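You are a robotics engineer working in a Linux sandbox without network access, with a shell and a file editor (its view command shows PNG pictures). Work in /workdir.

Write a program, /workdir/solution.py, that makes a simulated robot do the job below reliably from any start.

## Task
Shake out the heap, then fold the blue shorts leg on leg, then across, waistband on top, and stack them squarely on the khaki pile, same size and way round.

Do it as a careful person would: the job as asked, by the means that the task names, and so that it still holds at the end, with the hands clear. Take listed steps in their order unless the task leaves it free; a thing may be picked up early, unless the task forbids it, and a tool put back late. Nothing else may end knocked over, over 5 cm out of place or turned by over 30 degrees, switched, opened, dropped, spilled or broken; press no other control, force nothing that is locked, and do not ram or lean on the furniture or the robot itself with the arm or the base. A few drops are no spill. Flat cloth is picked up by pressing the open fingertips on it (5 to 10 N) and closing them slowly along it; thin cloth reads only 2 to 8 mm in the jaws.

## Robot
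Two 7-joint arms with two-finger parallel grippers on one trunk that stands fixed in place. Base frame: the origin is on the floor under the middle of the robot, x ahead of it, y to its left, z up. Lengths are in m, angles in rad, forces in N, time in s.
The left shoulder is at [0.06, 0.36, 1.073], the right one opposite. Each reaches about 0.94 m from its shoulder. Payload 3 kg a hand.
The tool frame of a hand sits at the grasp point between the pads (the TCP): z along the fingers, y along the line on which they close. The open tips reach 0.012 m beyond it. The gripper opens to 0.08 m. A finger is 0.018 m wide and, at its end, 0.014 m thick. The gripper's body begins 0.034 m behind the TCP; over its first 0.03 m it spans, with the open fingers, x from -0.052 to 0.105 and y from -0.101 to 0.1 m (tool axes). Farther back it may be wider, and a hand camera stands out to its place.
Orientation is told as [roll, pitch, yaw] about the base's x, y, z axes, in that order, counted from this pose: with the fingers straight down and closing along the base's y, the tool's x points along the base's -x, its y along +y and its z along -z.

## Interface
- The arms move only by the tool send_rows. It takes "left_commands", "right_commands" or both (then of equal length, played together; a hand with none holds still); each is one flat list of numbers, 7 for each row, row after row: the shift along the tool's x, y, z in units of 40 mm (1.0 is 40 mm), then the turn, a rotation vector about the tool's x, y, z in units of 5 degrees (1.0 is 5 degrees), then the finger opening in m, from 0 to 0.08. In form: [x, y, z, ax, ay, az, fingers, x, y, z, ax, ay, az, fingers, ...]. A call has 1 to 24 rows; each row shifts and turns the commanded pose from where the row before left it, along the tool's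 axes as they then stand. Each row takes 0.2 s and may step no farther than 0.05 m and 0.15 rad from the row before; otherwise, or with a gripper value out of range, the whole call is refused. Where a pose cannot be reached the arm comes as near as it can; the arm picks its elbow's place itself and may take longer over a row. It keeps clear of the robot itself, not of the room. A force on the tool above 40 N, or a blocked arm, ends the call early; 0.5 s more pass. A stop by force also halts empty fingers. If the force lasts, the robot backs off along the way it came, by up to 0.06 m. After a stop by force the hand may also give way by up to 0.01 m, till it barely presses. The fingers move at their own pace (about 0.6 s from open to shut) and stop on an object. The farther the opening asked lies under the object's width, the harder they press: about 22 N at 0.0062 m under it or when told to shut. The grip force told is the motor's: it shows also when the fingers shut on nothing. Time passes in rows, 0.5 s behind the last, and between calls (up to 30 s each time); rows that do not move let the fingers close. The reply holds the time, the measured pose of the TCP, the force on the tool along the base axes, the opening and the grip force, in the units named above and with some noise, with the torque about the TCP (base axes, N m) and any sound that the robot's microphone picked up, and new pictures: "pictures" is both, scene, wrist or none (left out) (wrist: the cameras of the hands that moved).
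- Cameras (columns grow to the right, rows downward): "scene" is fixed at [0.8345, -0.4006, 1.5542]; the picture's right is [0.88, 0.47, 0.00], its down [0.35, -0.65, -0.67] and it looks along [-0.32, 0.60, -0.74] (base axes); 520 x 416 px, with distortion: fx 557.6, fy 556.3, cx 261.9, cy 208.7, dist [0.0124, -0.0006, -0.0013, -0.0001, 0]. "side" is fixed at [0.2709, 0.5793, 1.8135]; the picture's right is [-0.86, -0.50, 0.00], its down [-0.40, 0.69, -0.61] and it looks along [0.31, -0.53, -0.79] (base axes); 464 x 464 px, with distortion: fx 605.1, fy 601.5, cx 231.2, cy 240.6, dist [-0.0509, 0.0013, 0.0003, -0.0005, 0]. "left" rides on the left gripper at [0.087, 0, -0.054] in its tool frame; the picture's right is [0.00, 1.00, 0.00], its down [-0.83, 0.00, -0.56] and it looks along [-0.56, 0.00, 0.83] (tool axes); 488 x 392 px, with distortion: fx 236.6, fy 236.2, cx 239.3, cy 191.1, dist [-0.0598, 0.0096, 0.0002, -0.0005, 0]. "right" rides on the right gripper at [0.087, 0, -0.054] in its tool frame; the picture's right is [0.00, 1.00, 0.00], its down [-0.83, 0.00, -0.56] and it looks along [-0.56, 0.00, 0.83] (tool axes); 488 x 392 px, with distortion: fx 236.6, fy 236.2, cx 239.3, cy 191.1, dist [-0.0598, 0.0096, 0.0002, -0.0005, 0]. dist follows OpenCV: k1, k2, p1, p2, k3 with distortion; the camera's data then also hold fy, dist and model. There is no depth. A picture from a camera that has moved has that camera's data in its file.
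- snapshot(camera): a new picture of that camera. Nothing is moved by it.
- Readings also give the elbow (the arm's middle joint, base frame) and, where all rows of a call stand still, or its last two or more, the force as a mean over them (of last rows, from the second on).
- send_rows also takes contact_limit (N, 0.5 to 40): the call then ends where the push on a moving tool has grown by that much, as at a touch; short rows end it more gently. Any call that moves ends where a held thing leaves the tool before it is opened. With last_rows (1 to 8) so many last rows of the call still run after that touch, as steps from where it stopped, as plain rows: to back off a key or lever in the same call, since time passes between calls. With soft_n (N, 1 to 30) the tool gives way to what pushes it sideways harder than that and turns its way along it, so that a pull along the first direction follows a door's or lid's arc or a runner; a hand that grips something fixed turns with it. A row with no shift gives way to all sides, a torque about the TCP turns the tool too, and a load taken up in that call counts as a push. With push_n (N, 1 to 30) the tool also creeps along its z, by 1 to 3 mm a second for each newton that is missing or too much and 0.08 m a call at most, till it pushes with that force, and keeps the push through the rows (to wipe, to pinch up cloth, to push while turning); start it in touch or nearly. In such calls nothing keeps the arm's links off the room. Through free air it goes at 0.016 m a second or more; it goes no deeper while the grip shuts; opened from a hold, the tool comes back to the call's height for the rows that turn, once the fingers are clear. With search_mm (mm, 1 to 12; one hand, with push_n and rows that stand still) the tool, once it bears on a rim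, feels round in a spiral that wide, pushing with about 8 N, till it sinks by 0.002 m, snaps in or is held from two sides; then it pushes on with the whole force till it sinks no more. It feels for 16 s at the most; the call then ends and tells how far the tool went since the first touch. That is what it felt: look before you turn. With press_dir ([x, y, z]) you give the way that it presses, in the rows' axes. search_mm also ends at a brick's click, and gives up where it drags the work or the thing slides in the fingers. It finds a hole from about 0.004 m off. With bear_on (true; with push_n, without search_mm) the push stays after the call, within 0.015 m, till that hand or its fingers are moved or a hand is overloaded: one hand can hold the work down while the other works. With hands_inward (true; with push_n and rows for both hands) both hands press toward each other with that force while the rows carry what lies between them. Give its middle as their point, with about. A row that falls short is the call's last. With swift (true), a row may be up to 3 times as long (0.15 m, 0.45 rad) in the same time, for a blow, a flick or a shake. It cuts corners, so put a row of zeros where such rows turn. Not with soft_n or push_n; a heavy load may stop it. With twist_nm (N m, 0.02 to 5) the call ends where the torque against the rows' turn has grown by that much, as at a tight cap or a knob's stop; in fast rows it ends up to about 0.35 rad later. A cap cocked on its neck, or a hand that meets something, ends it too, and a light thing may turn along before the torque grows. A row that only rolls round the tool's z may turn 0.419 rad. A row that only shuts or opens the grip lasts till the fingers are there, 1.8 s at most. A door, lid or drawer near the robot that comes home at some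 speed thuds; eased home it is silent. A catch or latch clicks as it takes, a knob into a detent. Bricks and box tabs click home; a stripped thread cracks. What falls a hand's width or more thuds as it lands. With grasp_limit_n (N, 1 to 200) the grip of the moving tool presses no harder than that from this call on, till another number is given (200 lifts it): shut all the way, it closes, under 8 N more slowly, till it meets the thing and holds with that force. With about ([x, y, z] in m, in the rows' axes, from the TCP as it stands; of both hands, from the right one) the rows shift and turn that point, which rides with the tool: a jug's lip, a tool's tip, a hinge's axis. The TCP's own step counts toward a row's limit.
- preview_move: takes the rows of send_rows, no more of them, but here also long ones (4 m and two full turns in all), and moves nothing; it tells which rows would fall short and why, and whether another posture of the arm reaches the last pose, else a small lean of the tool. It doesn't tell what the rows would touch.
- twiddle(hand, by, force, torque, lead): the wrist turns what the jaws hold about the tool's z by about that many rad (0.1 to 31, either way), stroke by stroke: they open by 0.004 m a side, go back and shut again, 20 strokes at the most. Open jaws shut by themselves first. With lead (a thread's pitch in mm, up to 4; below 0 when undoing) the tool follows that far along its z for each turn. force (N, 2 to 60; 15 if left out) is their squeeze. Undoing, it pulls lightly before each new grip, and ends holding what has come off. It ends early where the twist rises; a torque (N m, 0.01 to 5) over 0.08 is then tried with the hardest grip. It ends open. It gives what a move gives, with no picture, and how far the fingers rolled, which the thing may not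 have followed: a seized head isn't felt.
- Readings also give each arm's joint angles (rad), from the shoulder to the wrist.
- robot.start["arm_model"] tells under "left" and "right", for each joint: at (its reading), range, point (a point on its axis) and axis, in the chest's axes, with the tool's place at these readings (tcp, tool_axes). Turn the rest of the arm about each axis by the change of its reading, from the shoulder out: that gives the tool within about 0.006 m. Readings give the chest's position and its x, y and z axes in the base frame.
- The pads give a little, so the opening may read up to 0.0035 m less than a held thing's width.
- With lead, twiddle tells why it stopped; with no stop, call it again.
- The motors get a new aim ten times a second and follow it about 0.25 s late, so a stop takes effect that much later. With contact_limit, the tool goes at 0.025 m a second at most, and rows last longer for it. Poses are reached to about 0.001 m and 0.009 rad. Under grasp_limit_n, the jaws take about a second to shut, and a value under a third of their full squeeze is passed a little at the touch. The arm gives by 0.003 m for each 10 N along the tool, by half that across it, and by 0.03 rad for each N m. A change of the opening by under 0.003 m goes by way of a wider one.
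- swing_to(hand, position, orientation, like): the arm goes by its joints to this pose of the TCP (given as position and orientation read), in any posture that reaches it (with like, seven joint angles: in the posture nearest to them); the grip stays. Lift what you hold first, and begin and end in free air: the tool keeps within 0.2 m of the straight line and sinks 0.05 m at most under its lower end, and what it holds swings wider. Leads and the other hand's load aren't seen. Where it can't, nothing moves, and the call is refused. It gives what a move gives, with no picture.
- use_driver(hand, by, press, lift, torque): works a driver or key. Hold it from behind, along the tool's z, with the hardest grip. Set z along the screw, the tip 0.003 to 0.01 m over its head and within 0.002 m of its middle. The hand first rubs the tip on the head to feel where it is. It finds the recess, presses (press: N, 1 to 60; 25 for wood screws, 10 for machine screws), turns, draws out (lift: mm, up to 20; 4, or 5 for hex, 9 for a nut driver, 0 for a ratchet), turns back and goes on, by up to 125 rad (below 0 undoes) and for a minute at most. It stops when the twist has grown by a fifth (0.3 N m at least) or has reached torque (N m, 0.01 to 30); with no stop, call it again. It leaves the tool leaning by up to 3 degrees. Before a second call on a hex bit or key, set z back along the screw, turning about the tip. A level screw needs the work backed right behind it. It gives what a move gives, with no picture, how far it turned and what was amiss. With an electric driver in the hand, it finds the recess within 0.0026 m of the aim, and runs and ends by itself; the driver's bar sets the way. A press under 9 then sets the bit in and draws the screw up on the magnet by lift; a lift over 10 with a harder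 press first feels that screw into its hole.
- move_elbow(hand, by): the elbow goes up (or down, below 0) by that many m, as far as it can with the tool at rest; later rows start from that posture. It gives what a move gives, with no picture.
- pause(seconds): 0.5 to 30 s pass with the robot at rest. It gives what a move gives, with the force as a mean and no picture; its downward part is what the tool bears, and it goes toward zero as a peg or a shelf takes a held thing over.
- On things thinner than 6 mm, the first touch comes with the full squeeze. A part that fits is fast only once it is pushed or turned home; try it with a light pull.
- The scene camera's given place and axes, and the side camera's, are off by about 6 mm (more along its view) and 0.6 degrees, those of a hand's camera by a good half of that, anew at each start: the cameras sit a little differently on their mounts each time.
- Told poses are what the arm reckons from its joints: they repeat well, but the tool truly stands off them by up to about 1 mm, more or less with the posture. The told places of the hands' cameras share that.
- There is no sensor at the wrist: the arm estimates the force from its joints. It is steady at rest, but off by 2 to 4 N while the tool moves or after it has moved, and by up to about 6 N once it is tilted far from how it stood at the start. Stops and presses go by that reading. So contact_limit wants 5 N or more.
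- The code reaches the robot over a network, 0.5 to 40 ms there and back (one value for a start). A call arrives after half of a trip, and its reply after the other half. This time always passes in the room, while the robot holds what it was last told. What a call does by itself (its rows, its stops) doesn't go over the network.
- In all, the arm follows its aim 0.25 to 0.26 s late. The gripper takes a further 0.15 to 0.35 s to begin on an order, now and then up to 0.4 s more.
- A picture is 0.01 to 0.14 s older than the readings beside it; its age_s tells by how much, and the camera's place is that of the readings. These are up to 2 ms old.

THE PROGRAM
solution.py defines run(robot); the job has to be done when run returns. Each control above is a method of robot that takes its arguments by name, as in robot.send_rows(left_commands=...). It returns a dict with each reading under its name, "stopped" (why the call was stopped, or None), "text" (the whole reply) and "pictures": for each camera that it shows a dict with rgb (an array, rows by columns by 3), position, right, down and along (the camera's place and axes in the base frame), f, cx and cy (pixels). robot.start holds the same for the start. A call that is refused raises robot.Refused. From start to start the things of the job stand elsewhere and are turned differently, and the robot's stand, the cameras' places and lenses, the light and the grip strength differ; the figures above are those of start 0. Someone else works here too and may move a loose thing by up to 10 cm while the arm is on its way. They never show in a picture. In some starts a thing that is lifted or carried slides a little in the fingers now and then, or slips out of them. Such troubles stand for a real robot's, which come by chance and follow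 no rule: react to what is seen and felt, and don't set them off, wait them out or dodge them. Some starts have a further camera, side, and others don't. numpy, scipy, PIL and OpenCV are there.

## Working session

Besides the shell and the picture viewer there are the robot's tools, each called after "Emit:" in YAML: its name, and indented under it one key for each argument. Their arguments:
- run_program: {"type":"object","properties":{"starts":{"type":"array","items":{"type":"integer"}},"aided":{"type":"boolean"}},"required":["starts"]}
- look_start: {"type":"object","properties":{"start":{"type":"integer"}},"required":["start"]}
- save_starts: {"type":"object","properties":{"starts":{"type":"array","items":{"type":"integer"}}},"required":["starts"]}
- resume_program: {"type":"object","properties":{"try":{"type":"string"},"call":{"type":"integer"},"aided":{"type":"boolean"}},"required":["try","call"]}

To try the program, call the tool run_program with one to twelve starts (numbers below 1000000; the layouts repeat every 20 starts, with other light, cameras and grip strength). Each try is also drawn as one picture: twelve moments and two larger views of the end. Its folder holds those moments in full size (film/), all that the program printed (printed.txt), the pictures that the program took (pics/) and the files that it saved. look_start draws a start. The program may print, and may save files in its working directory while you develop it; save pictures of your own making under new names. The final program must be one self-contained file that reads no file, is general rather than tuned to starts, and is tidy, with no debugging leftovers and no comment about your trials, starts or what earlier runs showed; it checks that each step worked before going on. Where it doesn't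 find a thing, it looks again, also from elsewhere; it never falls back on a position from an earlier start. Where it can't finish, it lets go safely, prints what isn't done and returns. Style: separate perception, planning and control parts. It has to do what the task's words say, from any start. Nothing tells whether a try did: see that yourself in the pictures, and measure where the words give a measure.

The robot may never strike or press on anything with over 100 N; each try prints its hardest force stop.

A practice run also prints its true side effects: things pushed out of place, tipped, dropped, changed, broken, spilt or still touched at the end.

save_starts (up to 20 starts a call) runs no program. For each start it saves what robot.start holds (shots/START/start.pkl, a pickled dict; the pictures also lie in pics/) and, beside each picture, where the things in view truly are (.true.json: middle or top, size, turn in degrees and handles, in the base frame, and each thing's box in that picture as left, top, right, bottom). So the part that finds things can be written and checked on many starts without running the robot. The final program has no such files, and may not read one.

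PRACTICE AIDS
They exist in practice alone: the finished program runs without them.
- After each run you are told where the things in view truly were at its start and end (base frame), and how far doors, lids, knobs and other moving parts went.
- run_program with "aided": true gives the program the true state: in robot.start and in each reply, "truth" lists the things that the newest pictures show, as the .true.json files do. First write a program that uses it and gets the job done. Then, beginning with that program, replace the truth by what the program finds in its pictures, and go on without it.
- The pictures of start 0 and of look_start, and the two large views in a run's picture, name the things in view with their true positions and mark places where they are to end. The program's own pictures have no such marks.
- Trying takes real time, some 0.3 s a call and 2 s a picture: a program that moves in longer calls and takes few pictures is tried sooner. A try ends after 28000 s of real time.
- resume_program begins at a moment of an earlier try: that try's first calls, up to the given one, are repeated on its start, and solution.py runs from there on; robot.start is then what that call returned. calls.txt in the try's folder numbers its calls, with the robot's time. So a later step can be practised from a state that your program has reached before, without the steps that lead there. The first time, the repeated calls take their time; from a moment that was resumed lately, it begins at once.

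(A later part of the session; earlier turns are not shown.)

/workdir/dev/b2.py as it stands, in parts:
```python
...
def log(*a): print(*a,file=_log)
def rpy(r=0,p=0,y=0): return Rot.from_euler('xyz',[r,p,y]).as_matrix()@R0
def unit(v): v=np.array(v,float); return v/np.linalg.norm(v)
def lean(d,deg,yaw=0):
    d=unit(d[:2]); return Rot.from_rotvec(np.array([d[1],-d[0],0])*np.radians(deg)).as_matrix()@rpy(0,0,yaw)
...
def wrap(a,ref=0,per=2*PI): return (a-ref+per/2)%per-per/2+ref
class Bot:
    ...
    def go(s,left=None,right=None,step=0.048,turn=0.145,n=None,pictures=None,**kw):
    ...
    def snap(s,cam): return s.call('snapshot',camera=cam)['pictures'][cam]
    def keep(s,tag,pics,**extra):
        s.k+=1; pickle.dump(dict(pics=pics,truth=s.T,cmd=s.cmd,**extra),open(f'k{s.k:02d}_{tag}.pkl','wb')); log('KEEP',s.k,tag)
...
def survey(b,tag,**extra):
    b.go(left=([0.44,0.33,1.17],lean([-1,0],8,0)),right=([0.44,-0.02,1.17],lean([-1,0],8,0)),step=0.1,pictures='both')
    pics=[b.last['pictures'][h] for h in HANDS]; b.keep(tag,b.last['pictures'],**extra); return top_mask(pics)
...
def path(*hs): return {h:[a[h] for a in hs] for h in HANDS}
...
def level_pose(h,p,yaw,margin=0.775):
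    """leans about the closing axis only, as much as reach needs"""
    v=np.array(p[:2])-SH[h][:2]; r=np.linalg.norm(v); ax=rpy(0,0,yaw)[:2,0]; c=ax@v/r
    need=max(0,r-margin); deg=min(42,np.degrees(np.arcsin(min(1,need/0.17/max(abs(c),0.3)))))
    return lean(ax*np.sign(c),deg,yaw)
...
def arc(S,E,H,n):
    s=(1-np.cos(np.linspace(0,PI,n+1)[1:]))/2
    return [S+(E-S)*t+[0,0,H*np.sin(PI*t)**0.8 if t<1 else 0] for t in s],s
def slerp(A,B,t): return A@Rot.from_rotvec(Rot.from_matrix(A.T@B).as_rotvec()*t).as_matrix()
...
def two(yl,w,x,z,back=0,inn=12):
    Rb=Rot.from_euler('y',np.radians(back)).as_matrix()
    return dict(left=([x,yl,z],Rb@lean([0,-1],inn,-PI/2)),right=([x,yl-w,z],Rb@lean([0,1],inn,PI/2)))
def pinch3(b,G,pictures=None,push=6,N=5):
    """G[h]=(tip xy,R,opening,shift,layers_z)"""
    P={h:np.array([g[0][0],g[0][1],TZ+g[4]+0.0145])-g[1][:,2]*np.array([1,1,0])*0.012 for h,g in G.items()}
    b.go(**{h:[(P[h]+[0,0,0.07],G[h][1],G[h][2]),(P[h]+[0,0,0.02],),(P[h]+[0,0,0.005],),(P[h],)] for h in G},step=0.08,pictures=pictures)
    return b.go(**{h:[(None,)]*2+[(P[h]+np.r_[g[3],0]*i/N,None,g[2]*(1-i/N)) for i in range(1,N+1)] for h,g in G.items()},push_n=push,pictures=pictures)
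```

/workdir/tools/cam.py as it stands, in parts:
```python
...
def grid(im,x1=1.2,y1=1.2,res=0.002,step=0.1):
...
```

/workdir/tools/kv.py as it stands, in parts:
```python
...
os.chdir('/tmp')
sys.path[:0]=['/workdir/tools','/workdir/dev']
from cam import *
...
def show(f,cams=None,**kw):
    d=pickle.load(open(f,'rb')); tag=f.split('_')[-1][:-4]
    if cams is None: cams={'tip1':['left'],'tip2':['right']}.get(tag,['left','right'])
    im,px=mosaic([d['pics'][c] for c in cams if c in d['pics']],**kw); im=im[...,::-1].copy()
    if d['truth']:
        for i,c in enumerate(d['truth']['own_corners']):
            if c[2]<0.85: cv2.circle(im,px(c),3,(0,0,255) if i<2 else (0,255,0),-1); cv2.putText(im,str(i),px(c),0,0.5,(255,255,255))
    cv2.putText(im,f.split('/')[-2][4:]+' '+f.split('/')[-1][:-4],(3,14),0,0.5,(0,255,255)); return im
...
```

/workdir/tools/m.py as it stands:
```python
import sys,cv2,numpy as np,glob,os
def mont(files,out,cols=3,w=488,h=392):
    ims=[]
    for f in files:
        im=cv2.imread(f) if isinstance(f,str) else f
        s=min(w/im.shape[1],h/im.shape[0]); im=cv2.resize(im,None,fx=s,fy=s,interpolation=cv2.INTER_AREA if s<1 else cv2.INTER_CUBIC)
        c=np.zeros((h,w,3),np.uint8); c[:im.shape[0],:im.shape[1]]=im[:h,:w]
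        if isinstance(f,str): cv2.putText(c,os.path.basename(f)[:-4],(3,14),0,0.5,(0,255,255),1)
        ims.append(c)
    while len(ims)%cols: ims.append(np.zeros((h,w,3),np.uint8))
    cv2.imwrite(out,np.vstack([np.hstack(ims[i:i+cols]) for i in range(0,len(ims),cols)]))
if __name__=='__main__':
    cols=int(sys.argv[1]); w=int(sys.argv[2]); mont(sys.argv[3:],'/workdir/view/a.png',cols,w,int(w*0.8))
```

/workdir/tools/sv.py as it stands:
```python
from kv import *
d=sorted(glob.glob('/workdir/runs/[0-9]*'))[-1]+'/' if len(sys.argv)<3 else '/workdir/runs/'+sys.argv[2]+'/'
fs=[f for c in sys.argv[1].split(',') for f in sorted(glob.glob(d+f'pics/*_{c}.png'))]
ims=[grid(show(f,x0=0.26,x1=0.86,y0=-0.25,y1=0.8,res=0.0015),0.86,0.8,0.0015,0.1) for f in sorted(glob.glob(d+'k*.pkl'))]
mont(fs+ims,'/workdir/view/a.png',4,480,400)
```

```bash
cd /workdir; cat runs/009_start10/log.txt | grep -v snap | uniq | cut -c1-200; python tools/sv.py side
```

```text
   T [[0.384, -0.102, 0.782], [0.326, -0.15, 0.759], [0.78, -0.051, 0.766], [0.791, -0.033, 0.782]] neck [0.808, 0.133, 0.757] open 0.47 top 0.794 c [0.57, 0.013, 0.758]
#1 send 6r real 3 t 113.7 L[0.5992, 0.1707, 1.001] g0.08 F[-0.9, 1.3, -0.2] R[0.5976, -0.0691, 1.0004] g0.08 F[0.7, -0.4, 0.8]
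   T [[0.384, -0.102, 0.782], [0.326, -0.15, 0.759], [0.78, -0.051, 0.766], [0.791, -0.033, 0.782]] neck [0.808, 0.133, 0.757] open 0.47 top 0.794 c [0.57, 0.013, 0.758]
#2 send 7r real 19 t 117.8 L[0.7923, 0.1183, 0.772] g0.06 F[-0.9, 1.4, 1.8] R[0.7826, -0.0166, 0.7706] g0.06 F[1.0, 2.2, 2.3]
   T [[0.384, -0.102, 0.782], [0.326, -0.15, 0.759], [0.779, -0.05, 0.766], [0.783, -0.033, 0.782]] neck [0.808, 0.134, 0.755] open 0.47 top 0.794 c [0.57, 0.013, 0.757]
#3 send 7r real 15 t 119.7 L[0.7658, 0.1168, 0.7687] g0.0025 F[-0.5, -0.2, 4.2] R[0.7582, -0.0148, 0.7739] g0.0069 F[3.9, 0.8, 11.5]
   T [[0.388, -0.104, 0.782], [0.329, -0.15, 0.759], [0.765, -0.048, 0.775], [0.758, -0.031, 0.787]] neck [0.787, 0.124, 0.766] open 0.45 top 0.793 c [0.569, 0.013, 0.758]
    off right [0.0002 0.0027 0.0044] 0.009
   T [[0.388, -0.104, 0.782], [0.329, -0.15, 0.759], [0.765, -0.048, 0.775], [0.758, -0.031, 0.787]] neck [0.786, 0.124, 0.767] open 0.45 top 0.793 c [0.569, 0.013, 0.758]
#5 send 8r real 28 t 123.2 L[0.5518, 0.2005, 1.221] g0.0025 F[-0.9, 0.7, -2.2] R[0.5513, 0.0682, 1.215] g0.0064 F[0.1, -0.7, -1.5]
   T [[0.477, 0.113, 0.789], [0.508, -0.001, 0.751], [0.553, 0.035, 1.213], [0.551, 0.053, 1.228]] neck [0.568, 0.212, 1.224] open 0.1 top 1.232 c [0.546, 0.107, 0.994]
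    off right [ 0.0013 -0.001  -0.005 ] 0.01
   T [[0.479, 0.113, 0.789], [0.508, -0.001, 0.751], [0.553, 0.035, 1.213], [0.551, 0.053, 1.228]] neck [0.568, 0.212, 1.224] open 0.1 top 1.232 c [0.546, 0.107, 0.994]
#7 send 5r real 21 t 125.3 L[0.6017, 0.2018, 1.2215] g0.0025 F[-2.2, 1.0, -1.3] R[0.5996, 0.0689, 1.2152] g0.0064 F[0.9, 1.8, 0.2]
   T [[0.525, 0.114, 0.788], [0.546, -0.029, 0.751], [0.603, 0.036, 1.213], [0.599, 0.054, 1.229]] neck [0.618, 0.213, 1.224] open 0.11 top 1.232 c [0.592, 0.103, 0.994]
    off right [-0.0004 -0.0003 -0.0048] 0.013
#8 paus 0r real 9 t 126.5 L[0.6019, 0.2012, 1.2213] g0.0025 F[-0.3, -0.2, -1.6] R[0.6011, 0.0677, 1.2154] g0.0064 F[0.0, -0.4, 0.0]
   T [[0.567, 0.127, 0.784], [0.549, -0.016, 0.751], [0.604, 0.035, 1.213], [0.601, 0.053, 1.229]] neck [0.618, 0.212, 1.224] open 0.08 top 1.232 c [0.6, 0.106, 0.993]
   T [[0.569, 0.127, 0.784], [0.549, -0.016, 0.751], [0.604, 0.035, 1.213], [0.601, 0.053, 1.229]] neck [0.618, 0.212, 1.224] open 0.08 top 1.232 c [0.6, 0.106, 0.993]
#10 send 9r real 29 t 129.5 L[0.381, 0.201, 0.9907] g0.0025 F[-1.0, 0.3, 0.2] R[0.3788, 0.0677, 0.9853] g0.0064 F[1.9, 0.7, -0.2]
   T [[0.548, 0.113, 0.76], [0.549, -0.016, 0.751], [0.382, 0.035, 0.984], [0.379, 0.053, 0.999]] neck [0.397, 0.212, 0.993] open 0.26 top 1.002 c [0.455, 0.097, 0.826]
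    off right [-0.0012 -0.0015 -0.0047] 0.01
   T [[0.548, 0.113, 0.76], [0.549, -0.016, 0.751], [0.382, 0.035, 0.984], [0.379, 0.053, 0.999]] neck [0.397, 0.212, 0.993] open 0.26 top 1.002 c [0.455, 0.097, 0.826]
#12 send 10r real 32 t 132.2 L[0.6352, 0.1997, 0.7899] g0.0025 F[-1.7, 1.3, 0.1] R[0.6332, 0.0669, 0.7843] g0.0064 F[0.7, 0.4, -1.0]
   T [[0.55, 0.112, 0.757], [0.549, -0.016, 0.751], [0.635, 0.034, 0.782], [0.641, 0.052, 0.797]] neck [0.65, 0.211, 0.781] open 0.23 top 0.814 c [0.533, 0.096, 0.771]
    off right [-0.0018 -0.0023 -0.0057] 0.008
   T [[0.55, 0.112, 0.757], [0.549, -0.016, 0.751], [0.635, 0.034, 0.782], [0.641, 0.053, 0.797]] neck [0.65, 0.211, 0.781] open 0.23 top 0.814 c [0.533, 0.096, 0.771]
#14 send 4r real 18 t 133.8 L[0.6653, 0.1996, 0.8003] g0.0396 F[-0.6, 0.7, -0.5] R[0.6557, 0.0658, 0.7916] g0.0396 F[0.4, 1.0, 0.7]
   T [[0.55, 0.113, 0.758], [0.549, -0.016, 0.751], [0.64, 0.035, 0.779], [0.655, 0.054, 0.785]] neck [0.659, 0.215, 0.766] open 0.24 top 0.813 c [0.532, 0.096, 0.771]
    off left [-0.0097 -0.0004 -0.0897] 0.008
    off right [-0.0193 -0.0034 -0.0984] 0.005
#15 send 6r real 10 t 137.5 L[0.442, 0.3308, 1.1701] g0.0796 F[-1.0, 1.0, 0.2] R[0.4418, -0.0181, 1.1708] g0.0796 F[0.5, -0.9, 0.1]
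   T [[0.55, 0.113, 0.758], [0.549, -0.016, 0.751], [0.64, 0.035, 0.779], [0.655, 0.054, 0.784]] neck [0.659, 0.215, 0.766] open 0.24 top 0.813 c [0.532, 0.096, 0.771]
KEEP 1 pack
   T [[0.55, 0.113, 0.758], [0.549, -0.016, 0.751], [0.64, 0.035, 0.779], [0.655, 0.054, 0.784]] neck [0.659, 0.215, 0.766] open 0.24 top 0.813 c [0.532, 0.096, 0.771]
```

View /workdir/view/a.png

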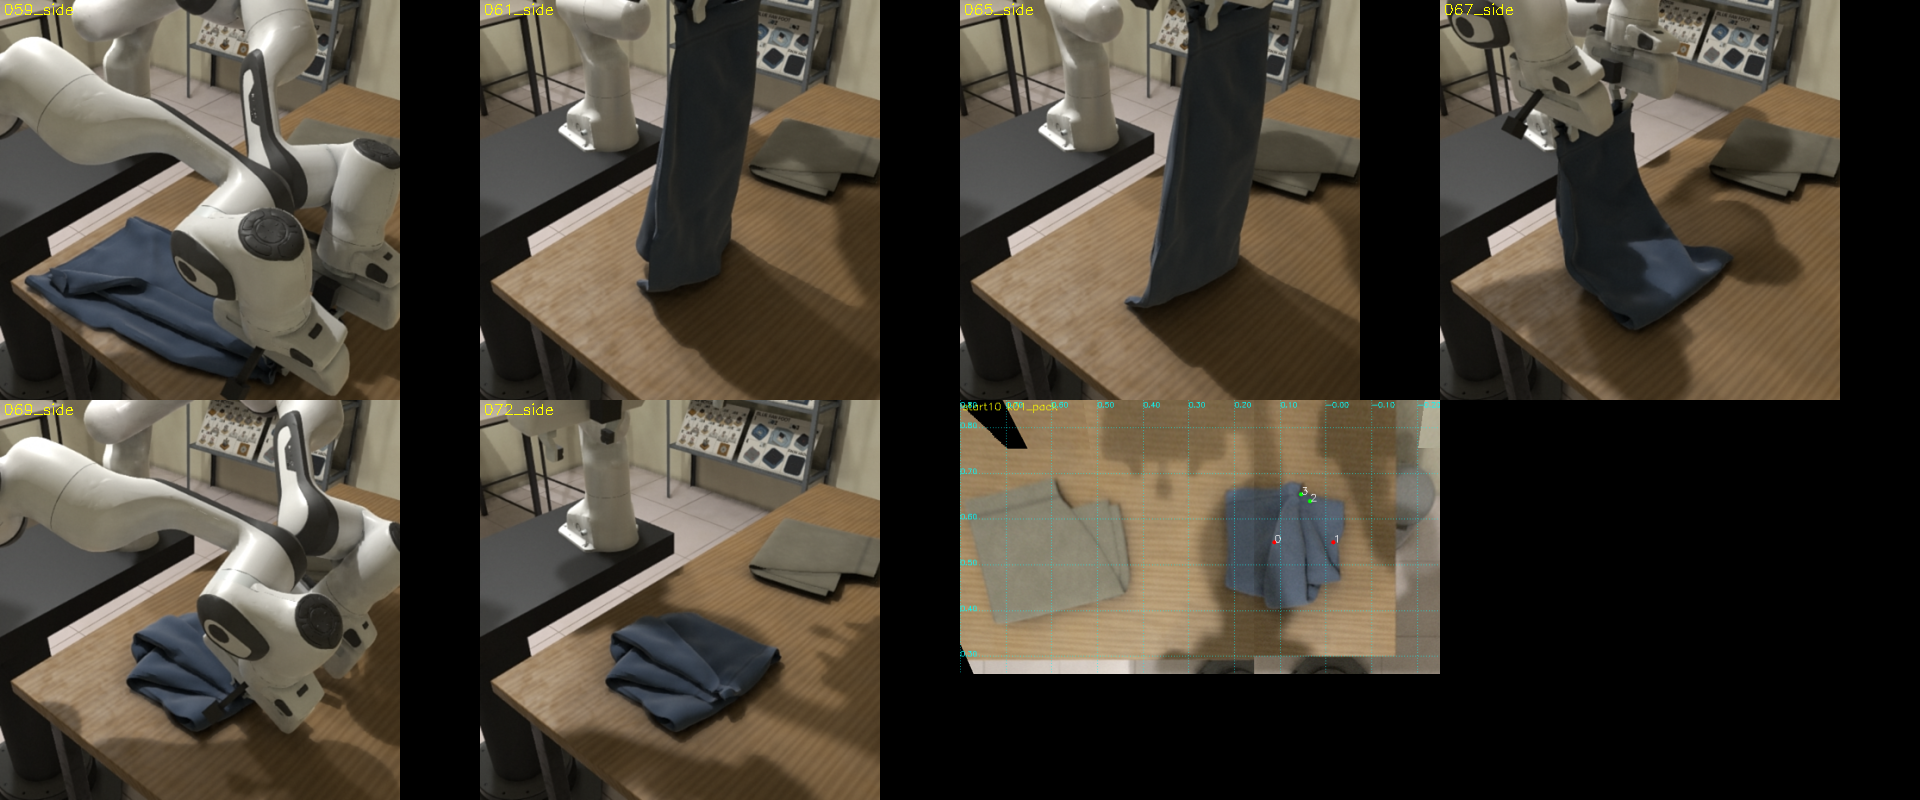

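```bash
cd /workdir; cut -c1-210 runs/005_start10/log.txt | sed -n '/^#1[4-9]/,$p'
```

```text
#14 send 5r real 16 t 43.6 L[0.4193, 0.506, 1.2202] g0.0028 F[-1.0, -1.6, -1.7] R[0.4199, -0.1664, 1.2199] g0.0035 F[-0.2, 3.6, -2.4]
   T [[0.412, 0.531, 1.201], [0.416, -0.19, 1.197], [0.413, 0.019, 0.828], [0.404, 0.299, 0.825]] neck [0.38, 0.177, 0.837] open 0.18 top 1.227 c [0.414, 0.166, 1.038]
#15 send 18r real 43 t 47.7 L[0.7486, 0.5222, 0.7757] g0.003 F[-1.3, -1.8, 0.5] R[0.7497, -0.1511, 0.7772] g0.0037 F[0.2, 2.4, 3.0]
   T [[0.743, 0.546, 0.757], [0.753, -0.175, 0.755], [0.396, -0.004, 0.754], [0.389, 0.339, 0.761]] neck [0.396, 0.176, 0.757] open 0.68 top 0.785 c [0.6, 0.179, 0.757]
#16 send 4r real 15 t 50.5 L[0.7495, 0.5226, 0.8955] g0.08 F[0.6, -0.1, 0.7] R[0.7496, -0.1512, 0.8933] g0.0798 F[2.1, -0.1, 1.9]
   T [[0.764, 0.515, 0.76], [0.752, -0.169, 0.753], [0.396, -0.005, 0.754], [0.392, 0.34, 0.76]] neck [0.395, 0.175, 0.756] open 0.68 top 0.783 c [0.601, 0.174, 0.757]
#17 send 6r real 3 t 53.2 L[0.4399, 0.331, 1.1702] g0.08 F[-0.4, 0.5, 0.0] R[0.4392, -0.0207, 1.1688] g0.0798 F[2.2, 0.7, 1.8]
   T [[0.764, 0.515, 0.76], [0.752, -0.169, 0.753], [0.396, -0.005, 0.754], [0.392, 0.34, 0.76]] neck [0.395, 0.175, 0.756] open 0.68 top 0.783 c [0.601, 0.174, 0.757]
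KEEP 5 laid
held [0, 1]
{'left': (array([0.41506498, 0.32412529]), np.float64(-1.5592026433734465)), 'right': (array([0.41556923, 0.01502611]), np.float64(1.582390010216347))}
#18 send 9r real 6 t 56.0 L[0.4149, 0.3263, 0.7661] g0.0499 F[-0.8, 0.8, 1.9] R[0.4144, 0.0134, 0.7668] g0.0499 F[2.0, 1.3, 0.4]
   T [[0.764, 0.515, 0.76], [0.752, -0.169, 0.753], [0.396, -0.005, 0.755], [0.393, 0.339, 0.761]] neck [0.395, 0.175, 0.757] open 0.68 top 0.783 c [0.601, 0.174, 0.757]
#19 send 9r real 94 t 68.9 L[0.4153, 0.3253, 0.7651] g0.0037 F[-1.4, 1.5, 5.3] R[0.4143, 0.0139, 0.7655] g0.0051 F[1.7, 1.2, 6.0]
   T [[0.764, 0.514, 0.759], [0.756, -0.165, 0.754], [0.409, -0.002, 0.756], [0.415, 0.338, 0.763]] neck [0.382, 0.173, 0.752] open 0.68 top 0.783 c [0.592, 0.174, 0.756]
#20 send 2r real 16 t 70.8 L[0.3848, 0.3257, 0.9128] g0.0035 F[-0.3, -0.6, -1.9] R[0.3846, 0.0138, 0.9133] g0.0048 F[1.1, 3.0, -2.3]
   T [[0.712, 0.479, 0.758], [0.686, -0.14, 0.752], [0.381, -0.003, 0.904], [0.384, 0.338, 0.911]] neck [0.331, 0.17, 0.887] open 0.57 top 0.924 c [0.511, 0.175, 0.791]
#21 send 5r real 16 t 72.3 L[0.4201, 0.2849, 1.2685] g0.0032 F[0.3, 0.7, -2.6] R[0.4225, -0.004, 1.2691] g0.0048 F[0.7, 2.1, -0.4]
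   T [[0.472, 0.367, 0.823], [0.495, -0.04, 0.809], [0.419, -0.021, 1.26], [0.419, 0.298, 1.267]] neck [0.369, 0.142, 1.209] open 0.15 top 1.279 c [0.433, 0.147, 1.045]
#22 send 2r real 14 t 74.4 L[0.4206, 0.3153, 1.2689] g0.0035 F[-0.7, -1.4, -1.9] R[0.4223, -0.0344, 1.2697] g0.0048 F[1.0, 4.4, -2.1]
    | stopped in row 2 (left hand): the force on the tool changed by as much as was asked; the commanded pose now lies on the row's line, as far along as the tool got
   T [[0.454, 0.414, 0.824], [0.449, -0.098, 0.807], [0.419, -0.051, 1.26], [0.419, 0.328, 1.267]] neck [0.407, 0.142, 1.275] open 0.1 top 1.279 c [0.421, 0.149, 1.053]
    off left [ 0.0006 -0.0247 -0.0011] 0.007
    off right [ 0.0023  0.0256 -0.0003] 0.005
KEEP 6 hold
#23 send 5r real 17 t 77.4 L[0.4196, 0.3107, 1.2708] g0.0032 F[-0.6, 0.0, -1.3] R[0.4199, -0.0304, 1.2699] g0.0048 F[2.4, 1.4, -0.7]
   T [[0.514, 0.406, 0.834], [0.526, -0.095, 0.818], [0.417, -0.047, 1.261], [0.419, 0.323, 1.269]] neck [0.391, 0.143, 1.255] open 0.15 top 1.281 c [0.442, 0.149, 1.053]
#24 send 19r real 42 t 82.7 L[0.7604, 0.3094, 0.7761] g0.0035 F[-0.8, 1.4, 0.1] R[0.7597, -0.0307, 0.7757] g0.0048 F[0.2, 0.4, 1.3]
   T [[0.347, 0.45, 0.756], [0.325, -0.15, 0.76], [0.759, -0.046, 0.766], [0.76, 0.322, 0.775]] neck [0.789, 0.141, 0.78] open 0.89 top 0.788 c [0.568, 0.149, 0.755]
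#25 send 4r real 20 t 85.3 L[0.7605, 0.3092, 0.8951] g0.08 F[-0.8, 0.6, 1.0] R[0.7603, -0.0313, 0.8949] g0.08 F[1.2, 1.4, -0.5]
   T [[0.348, 0.45, 0.756], [0.325, -0.15, 0.76], [0.778, -0.048, 0.769], [0.784, 0.319, 0.772]] neck [0.801, 0.142, 0.755] open 0.93 top 0.781 c [0.569, 0.149, 0.754]
#26 send 6r real 5 t 88.1 L[0.4399, 0.3303, 1.1701] g0.08 F[-0.1, 1.1, -1.5] R[0.441, -0.0219, 1.1696] g0.08 F[2.4, 0.2, 0.2]
   T [[0.348, 0.45, 0.756], [0.325, -0.15, 0.76], [0.778, -0.048, 0.769], [0.784, 0.319, 0.772]] neck [0.801, 0.142, 0.755] open 0.93 top 0.781 c [0.569, 0.149, 0.754]
KEEP 7 flat
```

```bash
cd /workdir; cat >> dev/b2.py <<'E'
def edge_pinch(b,G,pictures=None,push=6):
    """G[h]=dict(p=edge xy,d=inward dir,bite,out,yaw(ref),z,R(optional))"""
    A={}
    for h,g in G.items():
        d=unit(g['d']); o=g.get('out',0.008); op=g['bite']+o; c=np.array(g['p'])+d*(g['bite']-o)/2
        yaw=wrap(np.arctan2(d[1],d[0])-PI/2,g['yaw'],PI)
        R=g['R'] if 'R' in g else level_pose(h,c,yaw)
        A[h]=(c,R,op,d*(op/2-0.003),g.get('z',0.002))
    return pinch3(b,A,pictures,push)
def look(b,tag,c=(0.55,0.1),h='left',z=1.12):
    b.go(**{h:([c[0]-0.10,c[1],z],lean([-1,0],12,0))},step=0.1,pictures='both'); b.keep(tag,{h:b.last['pictures'][h]})
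E
cat > solution.py <<'E'
import sys,os
sys.path.insert(0,'/workdir/dev')
from b2 import *
def run(robot):
    b=Bot(robot)
    b.go(right=([0.37,0.2,0.98],rpy(0,0,2.2)),left=([0.66,0.36,0.98],rpy()),step=0.1)
    edge_pinch(b,{'left':dict(p=[0.71,0.366],d=[0,-1],bite=0.03,yaw=0),'right':dict(p=[0.348,0.452],d=[1,-1],bite=0.04,out=0.0,yaw=5*PI/4)},pictures='wrist')
    S={h:b.cmd[h][0] for h in HANDS}
    E={'left':np.array([0.70,-0.028,TZ+0.03]),'right':np.array([0.355,-0.105,TZ+0.035])}
    RE={'left':lean([0,1],15,0),'right':lean([1,1],25,3*PI/4)}
    W={}
    for h in HANDS:
        p,s=arc(S[h],E[h],0.42*np.linalg.norm(E[h]-S[h]),16); W[h]=[(q,slerp(b.cmd[h][1],RE[h],t)) for q,t in zip(p,s)]
    b.go(**{h:W[h][:8] for h in HANDS},step=0.08); b.snap('side')
    b.go(**{h:W[h][8:] for h in HANDS},step=0.08,pictures='wrist'); b.snap('side')
    b.go(left=[(None,None,0.035),(E['left']+[0,-0.025,0.01],),(E['left']+[0,-0.04,0.1],None,0.08)],right=[(None,None,0.035),(E['right']+[-0.02,-0.02,0.01],),(E['right']+[-0.03,-0.03,0.1],None,0.08)])
    b.go(right=([0.42,-0.1,1.05],rpy(0,0,1.0)),step=0.1)
    survey(b,'half'); b.snap('side')
E
cat > tools/lg.sh <<'E'
#!/bin/bash
d=${1:-$(ls -d /workdir/runs/[0-9]* | tail -1)}
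grep -v " snap " $d/log.txt | uniq | sed -E 's/ real [0-9]+//; s/, /,/g' | cut -c1-190
E
chmod +x tools/lg.sh
```

```text
(no output)
```

Emit:
resume_program:
  try: "005_start10"
  call: 26
  aided: true

```text
start 10: the program ran to its end; ended at 110 s after 11 calls; force stops 0; side effects: none; picture: runs/010_start10/film.png
truly, at the start (base frame, m): blue work shorts middle [0.553, 0.125, 0.781], its own corners (two of the hem, then the upper outer ends) [[0.506, 0.145, 0.752], [0.521, 0.015, 0.751], [0.637, 0.006, 0.755], [0.652, 0.162, 0.752]], the middle of its top edge [0.58, 0.049, 0.752], 19% lying open
truly, at the end (base frame, m): blue work shorts middle [0.567, 0.023, 0.757], its own corners (two of the hem, then the upper outer ends) [[0.361, -0.099, 0.774], [0.326, -0.15, 0.758], [0.778, -0.048, 0.768], [0.773, -0.005, 0.763]], the middle of its top edge [0.805, 0.138, 0.752], 50% lying open
```

```bash
cd /workdir; tools/lg.sh | grep -v "  T" ; python tools/sv.py side,left
```

```text
#1 send 8r t 91.0 L[0.659,0.3588,0.9805] g0.08 F[-0.9,0.9,-1.3] R[0.3695,0.2011,0.981] g0.08 F[3.3,0.9,-0.3]
#2 send 9r t 93.3 L[0.7089,0.3535,0.7669] g0.0375 F[0.1,0.4,0.7] R[0.3585,0.4342,0.768] g0.04 F[2.9,0.1,3.3]
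#3 send 7r t 95.4 L[0.7091,0.3387,0.7644] g0.0069 F[-0.9,3.1,5.4] R[0.3709,0.4246,0.7675] g0.0035 F[-1.3,-0.4,8.0]
    off right [0.001 0.003 0.001] 0.01
#4 send 8r t 98.1 L[0.7044,0.1537,0.9231] g0.003 F[-1.6,1.7,-2.0] R[0.3645,0.1582,0.9959] g0.0032 F[3.7,0.0,-0.2]
    off right [ 0.0012 -0.0019 -0.0025] 0.006
#6 send 8r t 100.9 L[0.6994,-0.0292,0.7784] g0.003 F[-2.7,-1.1,1.0] R[0.3536,-0.106,0.7837] g0.0032 F[4.4,2.1,0.6]
#8 send 4r t 103.9 L[0.7002,-0.0697,0.8782] g0.08 F[0.1,1.4,-0.6] R[0.3243,-0.1365,0.8845] g0.08 F[0.3,0.3,0.9]
#9 send 5r t 107.0 L[0.7002,-0.0687,0.8778] g0.08 F[-1.0,0.3,-0.7] R[0.3987,-0.1093,1.014] g0.08 F[0.9,-0.5,-0.2]
    off right [-0.0213 -0.0093 -0.036 ] 0.297
#10 send 6r t 109.5 L[0.4397,0.3285,1.1691] g0.08 F[-0.3,0.3,0.5] R[0.4396,-0.0183,1.1699] g0.08 F[1.2,0.4,0.5]
KEEP 1 half
```

View /workdir/view/a.png

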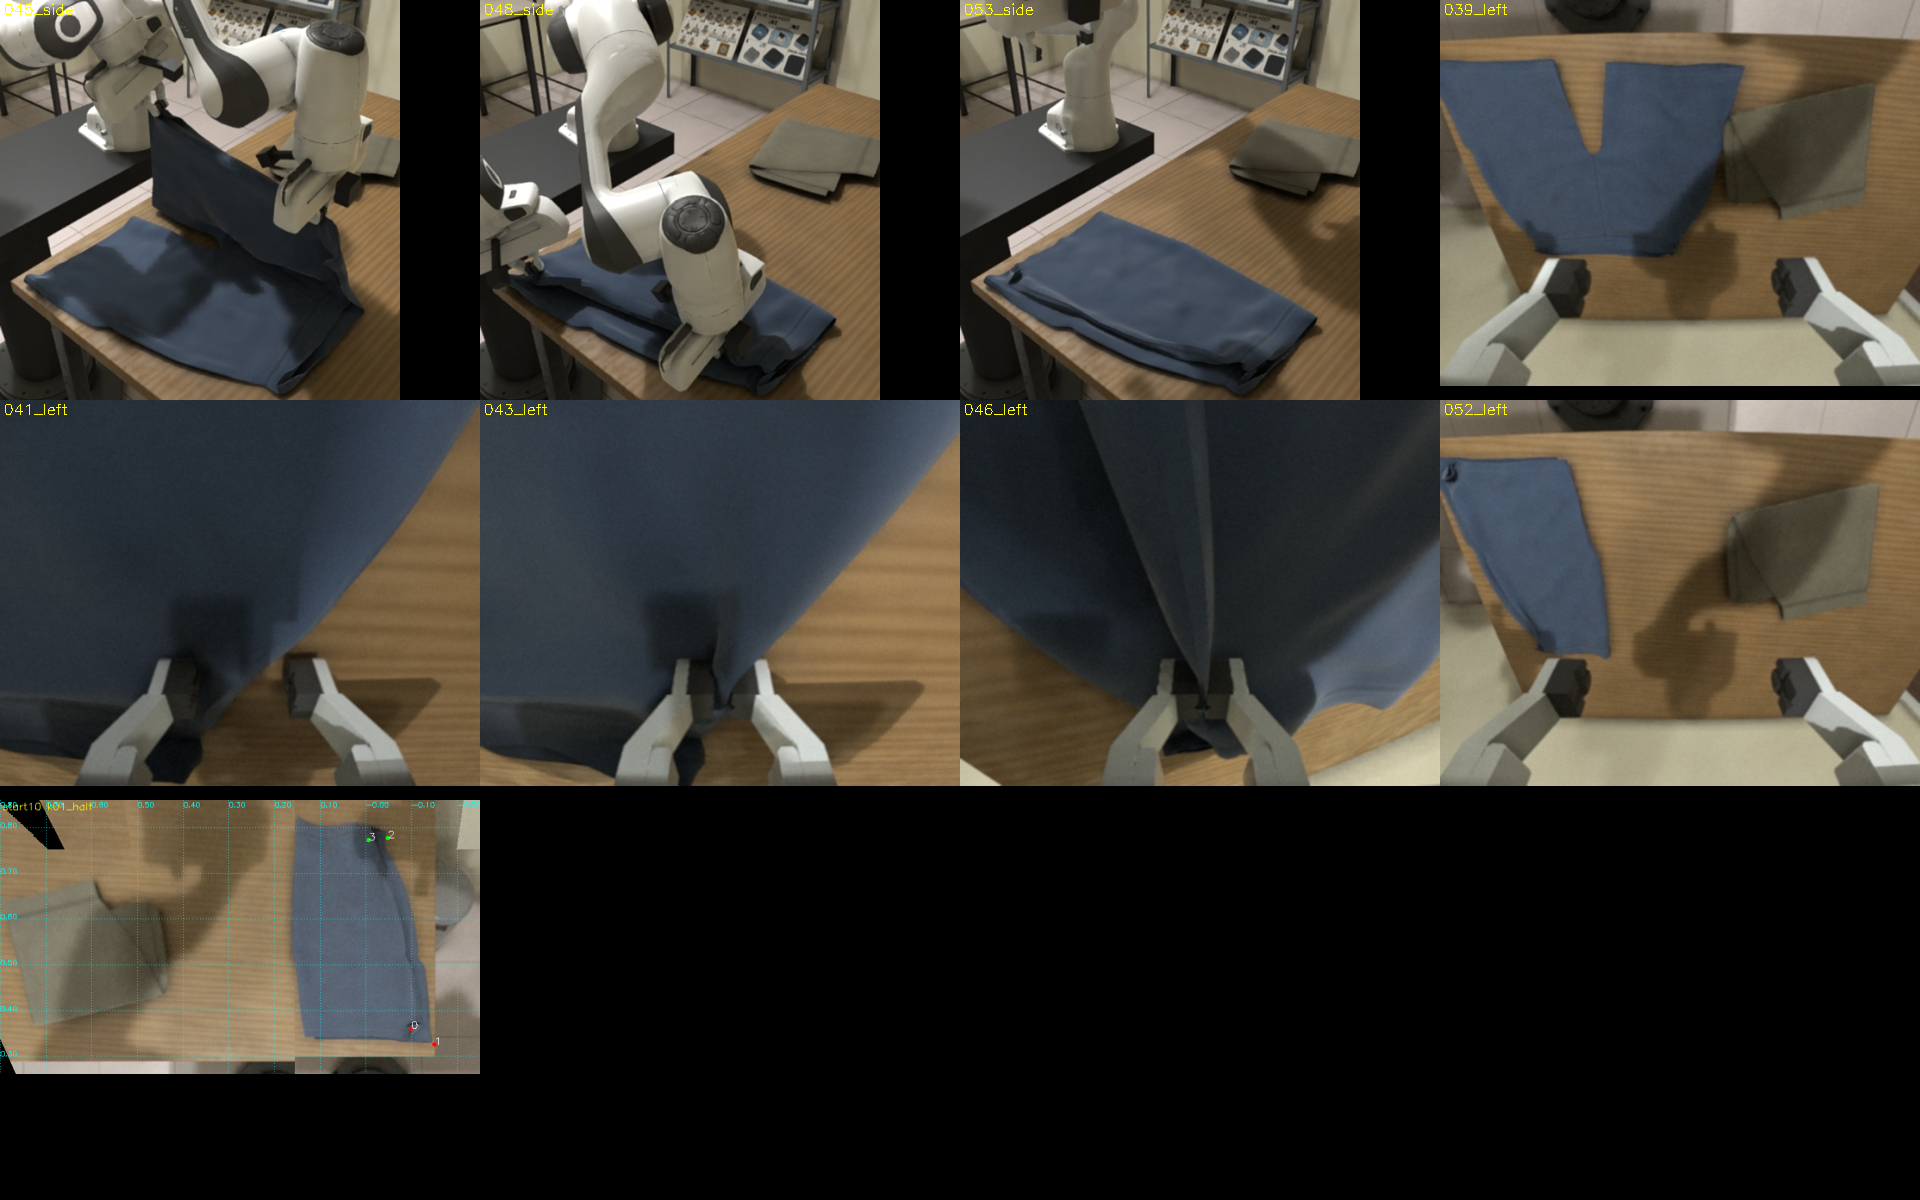

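```bash
cd /workdir; cat > /tmp/a.py <<'E'
import sys; sys.path.insert(0,'/workdir/tools')
from kv import *
f=glob.glob('/workdir/runs/010_start10/k*half.pkl')[0]
a=grid(show(f,cams=['right'],x0=0.27,x1=0.85,y0=-0.2,y1=0.25,res=0.0007,z=0.76),0.85,0.25,0.0007,0.05)
s=cv2.imread('/workdir/runs/010_start10/pics/053_side.png')[220:464,0:420]; s=(255*(s/255.)**0.7).astype(np.uint8)
s=cv2.resize(s,None,fx=2.6,fy=2.6,interpolation=cv2.INTER_CUBIC); c=np.zeros((a.shape[0],s.shape[1],3),np.uint8); c[:s.shape[0]]=s
cv2.imwrite('/workdir/view/a.png',np.hstack([a,c]))
E
python /tmp/a.py; tail -4 runs/010_start10/calls.txt
```

```text
34 103.9 s send_rows
35 107.0 s send_rows
36 109.5 s send_rows
37 109.6 s snapshot
```

View /workdir/view/a.png

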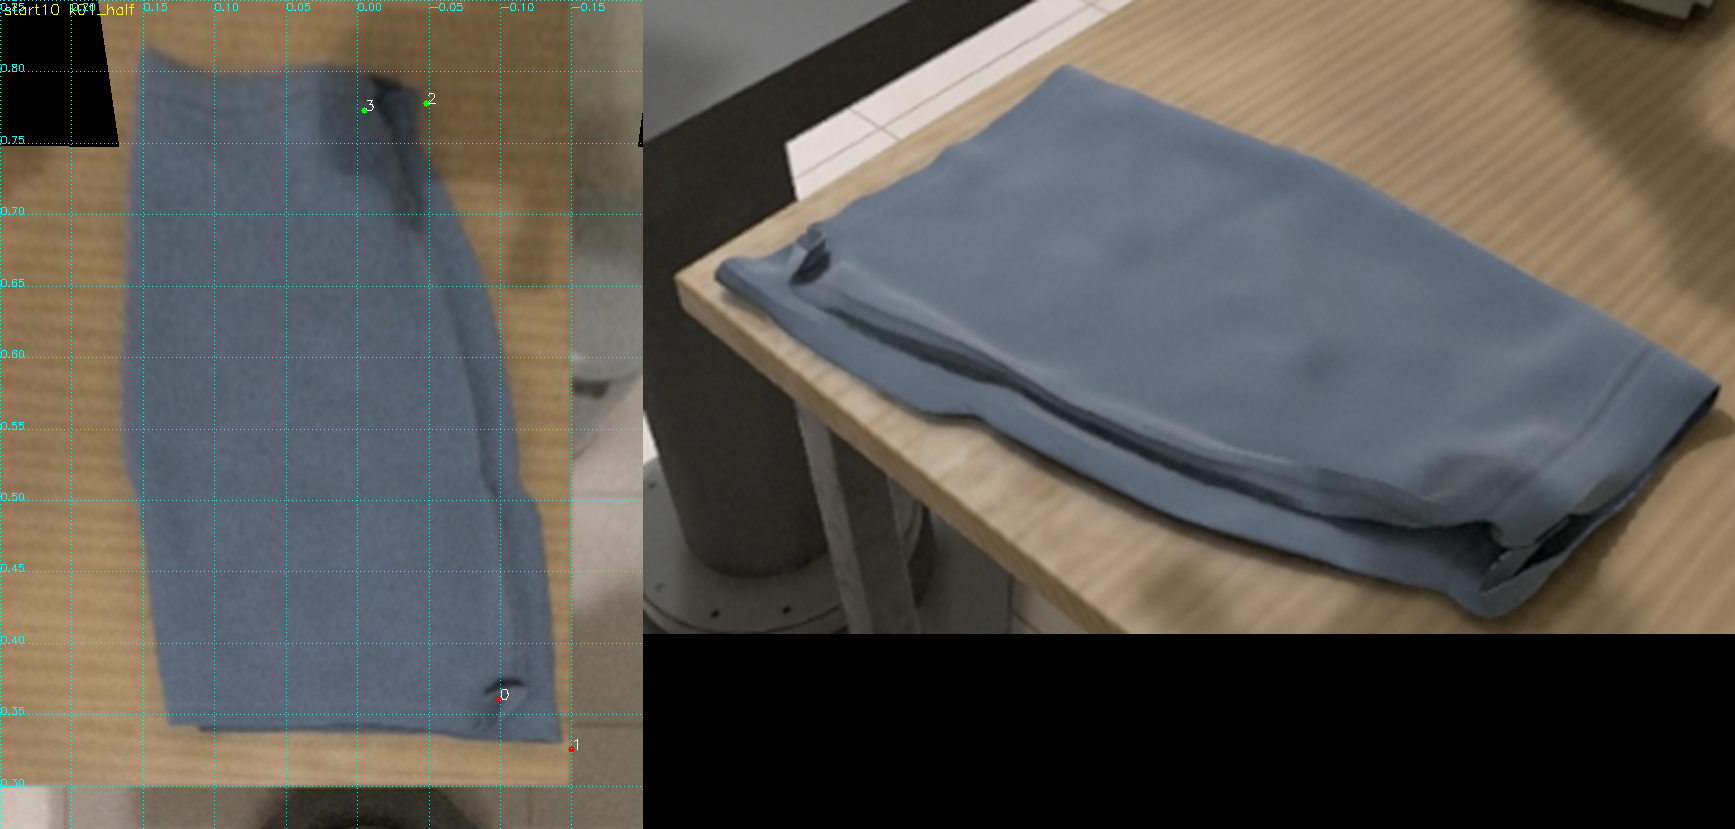

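```bash
cd /workdir; cat > solution.py <<'E'
import sys,os
sys.path.insert(0,'/workdir/dev')
from b2 import *
def run(robot):
    b=Bot(robot)
    b.go(**two(0.17,0.26,0.5,1.0),step=0.1)
    H=two(0,0,0,0,inn=0)
    pinch3(b,{'left':([0.53,0.125],H['left'][1],0.06,[0.004,0],0.004),'right':([0.53,-0.06],H['right'][1],0.06,[-0.004,0],0.004)},pictures='wrist',push=8); b.snap('side')
    w=b.cmd['left'][0][1]-b.cmd['right'][0][1]
    b.go(**path(two(0.125,w,0.53,0.87,inn=0)),step=0.04); b.snap('side')
    b.go(**path(two(0.15,w,0.58,1.04,inn=0),two(0.28,w,0.64,1.06,-20,inn=5)),step=0.05); b.snap('side')
    b.go(**path(two(0.28,w,0.66,1.02,-20,5),two(0.28,w,0.52,0.89,-20,5)),step=0.04); b.snap('side')
    b.go(**path(two(0.28,w,0.43,0.805,-25,5),two(0.28,w,0.405,0.785,-28,5)),step=0.04,pictures='wrist'); b.snap('side')
    P={h:b.cmd[h][0] for h in HANDS}
    b.go(**{h:[(None,None,0.05),(None,),(P[h]+[-0.03,0,0.01],),(P[h]+[-0.04,0,0.1],None,0.08)] for h in HANDS})
    survey(b,'pack'); b.snap('side')
E
```

```text
(no output)
```

Emit:
resume_program:
  try: "010_start10"
  call: 36
  aided: true

```text
start 10: the program ran to its end; ended at 137 s after 15 calls; force stops 0; side effects: none; picture: runs/011_start10/film.png
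truly, at the start (base frame, m): blue work shorts middle [0.553, 0.125, 0.781], its own corners (two of the hem, then the upper outer ends) [[0.506, 0.145, 0.752], [0.521, 0.015, 0.751], [0.637, 0.006, 0.755], [0.652, 0.162, 0.752]], the middle of its top edge [0.58, 0.049, 0.752], 19% lying open
truly, at the end (base frame, m): blue work shorts middle [0.514, 0.18, 0.762], its own corners (two of the hem, then the upper outer ends) [[0.514, 0.052, 0.751], [0.55, 0.03, 0.756], [0.658, 0.104, 0.766], [0.65, 0.138, 0.769]], the middle of its top edge [0.675, 0.294, 0.759], 30% lying open; folded khaki shorts middle [0.54, 0.583, 0.774], turned -75.0 degrees; folded khaki shorts middle [0.532, 0.59, 0.758], turned -78.0 degrees
```

```bash
cd /workdir; tools/lg.sh ; python tools/sv.py side
```

```text
   T [[0.361,-0.099,0.774],[0.326,-0.15,0.758],[0.778,-0.048,0.768],[0.773,-0.005,0.763]] neck [0.805,0.138,0.752] open 0.5 top 0.782 c [0.567,0.023,0.757]
#1 send 6r t 112.2 L[0.5002,0.1702,0.9991] g0.08 F[-0.9,0.6,0.5] R[0.5008,-0.0915,0.9992] g0.08 F[0.7,-0.3,2.0]
   T [[0.361,-0.099,0.774],[0.326,-0.15,0.758],[0.778,-0.048,0.768],[0.773,-0.005,0.763]] neck [0.805,0.138,0.752] open 0.5 top 0.782 c [0.567,0.023,0.757]
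#2 send 6r t 115.8 L[0.5288,0.126,0.7682] g0.06 F[-0.7,-1.7,3.0] R[0.5311,-0.0618,0.7683] g0.06 F[2.4,-0.7,2.1]
   T [[0.361,-0.099,0.774],[0.326,-0.15,0.758],[0.778,-0.048,0.768],[0.773,-0.005,0.763]] neck [0.805,0.138,0.752] open 0.5 top 0.782 c [0.567,0.023,0.756]
#3 send 7r t 122.3 L[0.533,0.1261,0.7675] g0.0092 F[-3.3,-0.4,7.8] R[0.5287,-0.0619,0.7689] g0.0083 F[1.7,0.6,9.5]
   T [[0.378,-0.096,0.774],[0.337,-0.148,0.761],[0.767,-0.052,0.768],[0.761,-0.013,0.765]] neck [0.798,0.135,0.755] open 0.47 top 0.792 c [0.566,0.023,0.757]
    off right [ 0.0027 -0.0019  0.0004] 0.008
   T [[0.378,-0.096,0.774],[0.337,-0.148,0.761],[0.767,-0.052,0.768],[0.761,-0.013,0.765]] neck [0.798,0.135,0.755] open 0.47 top 0.792 c [0.566,0.023,0.757]
#5 send 3r t 124.2 L[0.5312,0.1256,0.8679] g0.0064 F[0.7,-0.3,-1.3] R[0.5293,-0.0628,0.8684] g0.0062 F[0.6,1.7,-1.2]
   T [[0.422,-0.094,0.774],[0.381,-0.144,0.763],[0.717,-0.054,0.768],[0.714,-0.015,0.765]] neck [0.758,0.128,0.754] open 0.37 top 0.878 c [0.559,0.024,0.785]
#7 send 7r t 127.8 L[0.6421,0.2803,1.0577] g0.0062 F[-0.1,0.1,-0.4] R[0.6401,0.0935,1.0568] g0.0062 F[0.5,-0.3,0.3]
   T [[0.597,0.062,0.89],[0.612,0.046,0.839],[0.706,0.12,0.805],[0.704,0.146,0.812]] neck [0.739,0.287,0.8] open 0.11 top 1.065 c [0.661,0.183,0.934]
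    off left [ 0.0021  0.0003 -0.0023] 0.007
    off right [ 0.0001  0.0015 -0.0032] 0.013
   T [[0.597,0.062,0.89],[0.612,0.046,0.839],[0.706,0.12,0.805],[0.704,0.146,0.812]] neck [0.739,0.287,0.8] open 0.11 top 1.065 c [0.661,0.183,0.934]
#9 send 7r t 130.5 L[0.5217,0.2805,0.8883] g0.0062 F[-0.2,1.1,1.1] R[0.5192,0.0924,0.8883] g0.0062 F[2.5,0.0,1.7]
   T [[0.521,0.054,0.753],[0.569,0.043,0.752],[0.709,0.118,0.766],[0.7,0.149,0.768]] neck [0.717,0.3,0.756] open 0.22 top 0.896 c [0.571,0.184,0.795]
#11 send 5r t 132.4 L[0.4063,0.2806,0.7831] g0.0062 F[0.4,0.5,1.7] R[0.4034,0.0916,0.7839] g0.0062 F[1.9,-2.4,0.7]
   T [[0.514,0.052,0.751],[0.55,0.03,0.756],[0.658,0.103,0.766],[0.65,0.138,0.769]] neck [0.675,0.294,0.76] open 0.29 top 0.792 c [0.514,0.18,0.762]
#13 send 5r t 136.1 L[0.3665,0.2809,0.8837] g0.08 F[0.2,1.5,-0.8] R[0.3639,0.0927,0.8841] g0.08 F[2.0,-0.6,1.0]
   T [[0.514,0.052,0.751],[0.55,0.03,0.756],[0.658,0.104,0.766],[0.65,0.138,0.769]] neck [0.675,0.294,0.759] open 0.3 top 0.79 c [0.514,0.18,0.762]
#14 send 6r t 137.3 L[0.3735,0.2856,0.9084] g0.08 F[-0.4,1.9,-1.6] R[0.3766,0.0744,0.9319] g0.08 F[1.0,-1.1,0.9]
   T [[0.514,0.052,0.751],[0.55,0.03,0.756],[0.658,0.104,0.766],[0.65,0.138,0.769]] neck [0.675,0.294,0.759] open 0.3 top 0.79 c [0.514,0.18,0.762]
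    off left [-0.0665 -0.0444 -0.2616] 1.551
    off right [-0.0634  0.0944 -0.2381] 1.409
KEEP 1 pack
   T [[0.514,0.052,0.751],[0.55,0.03,0.756],[0.658,0.104,0.766],[0.65,0.138,0.769]] neck [0.675,0.294,0.759] open 0.3 top 0.79 c [0.514,0.18,0.762]
```

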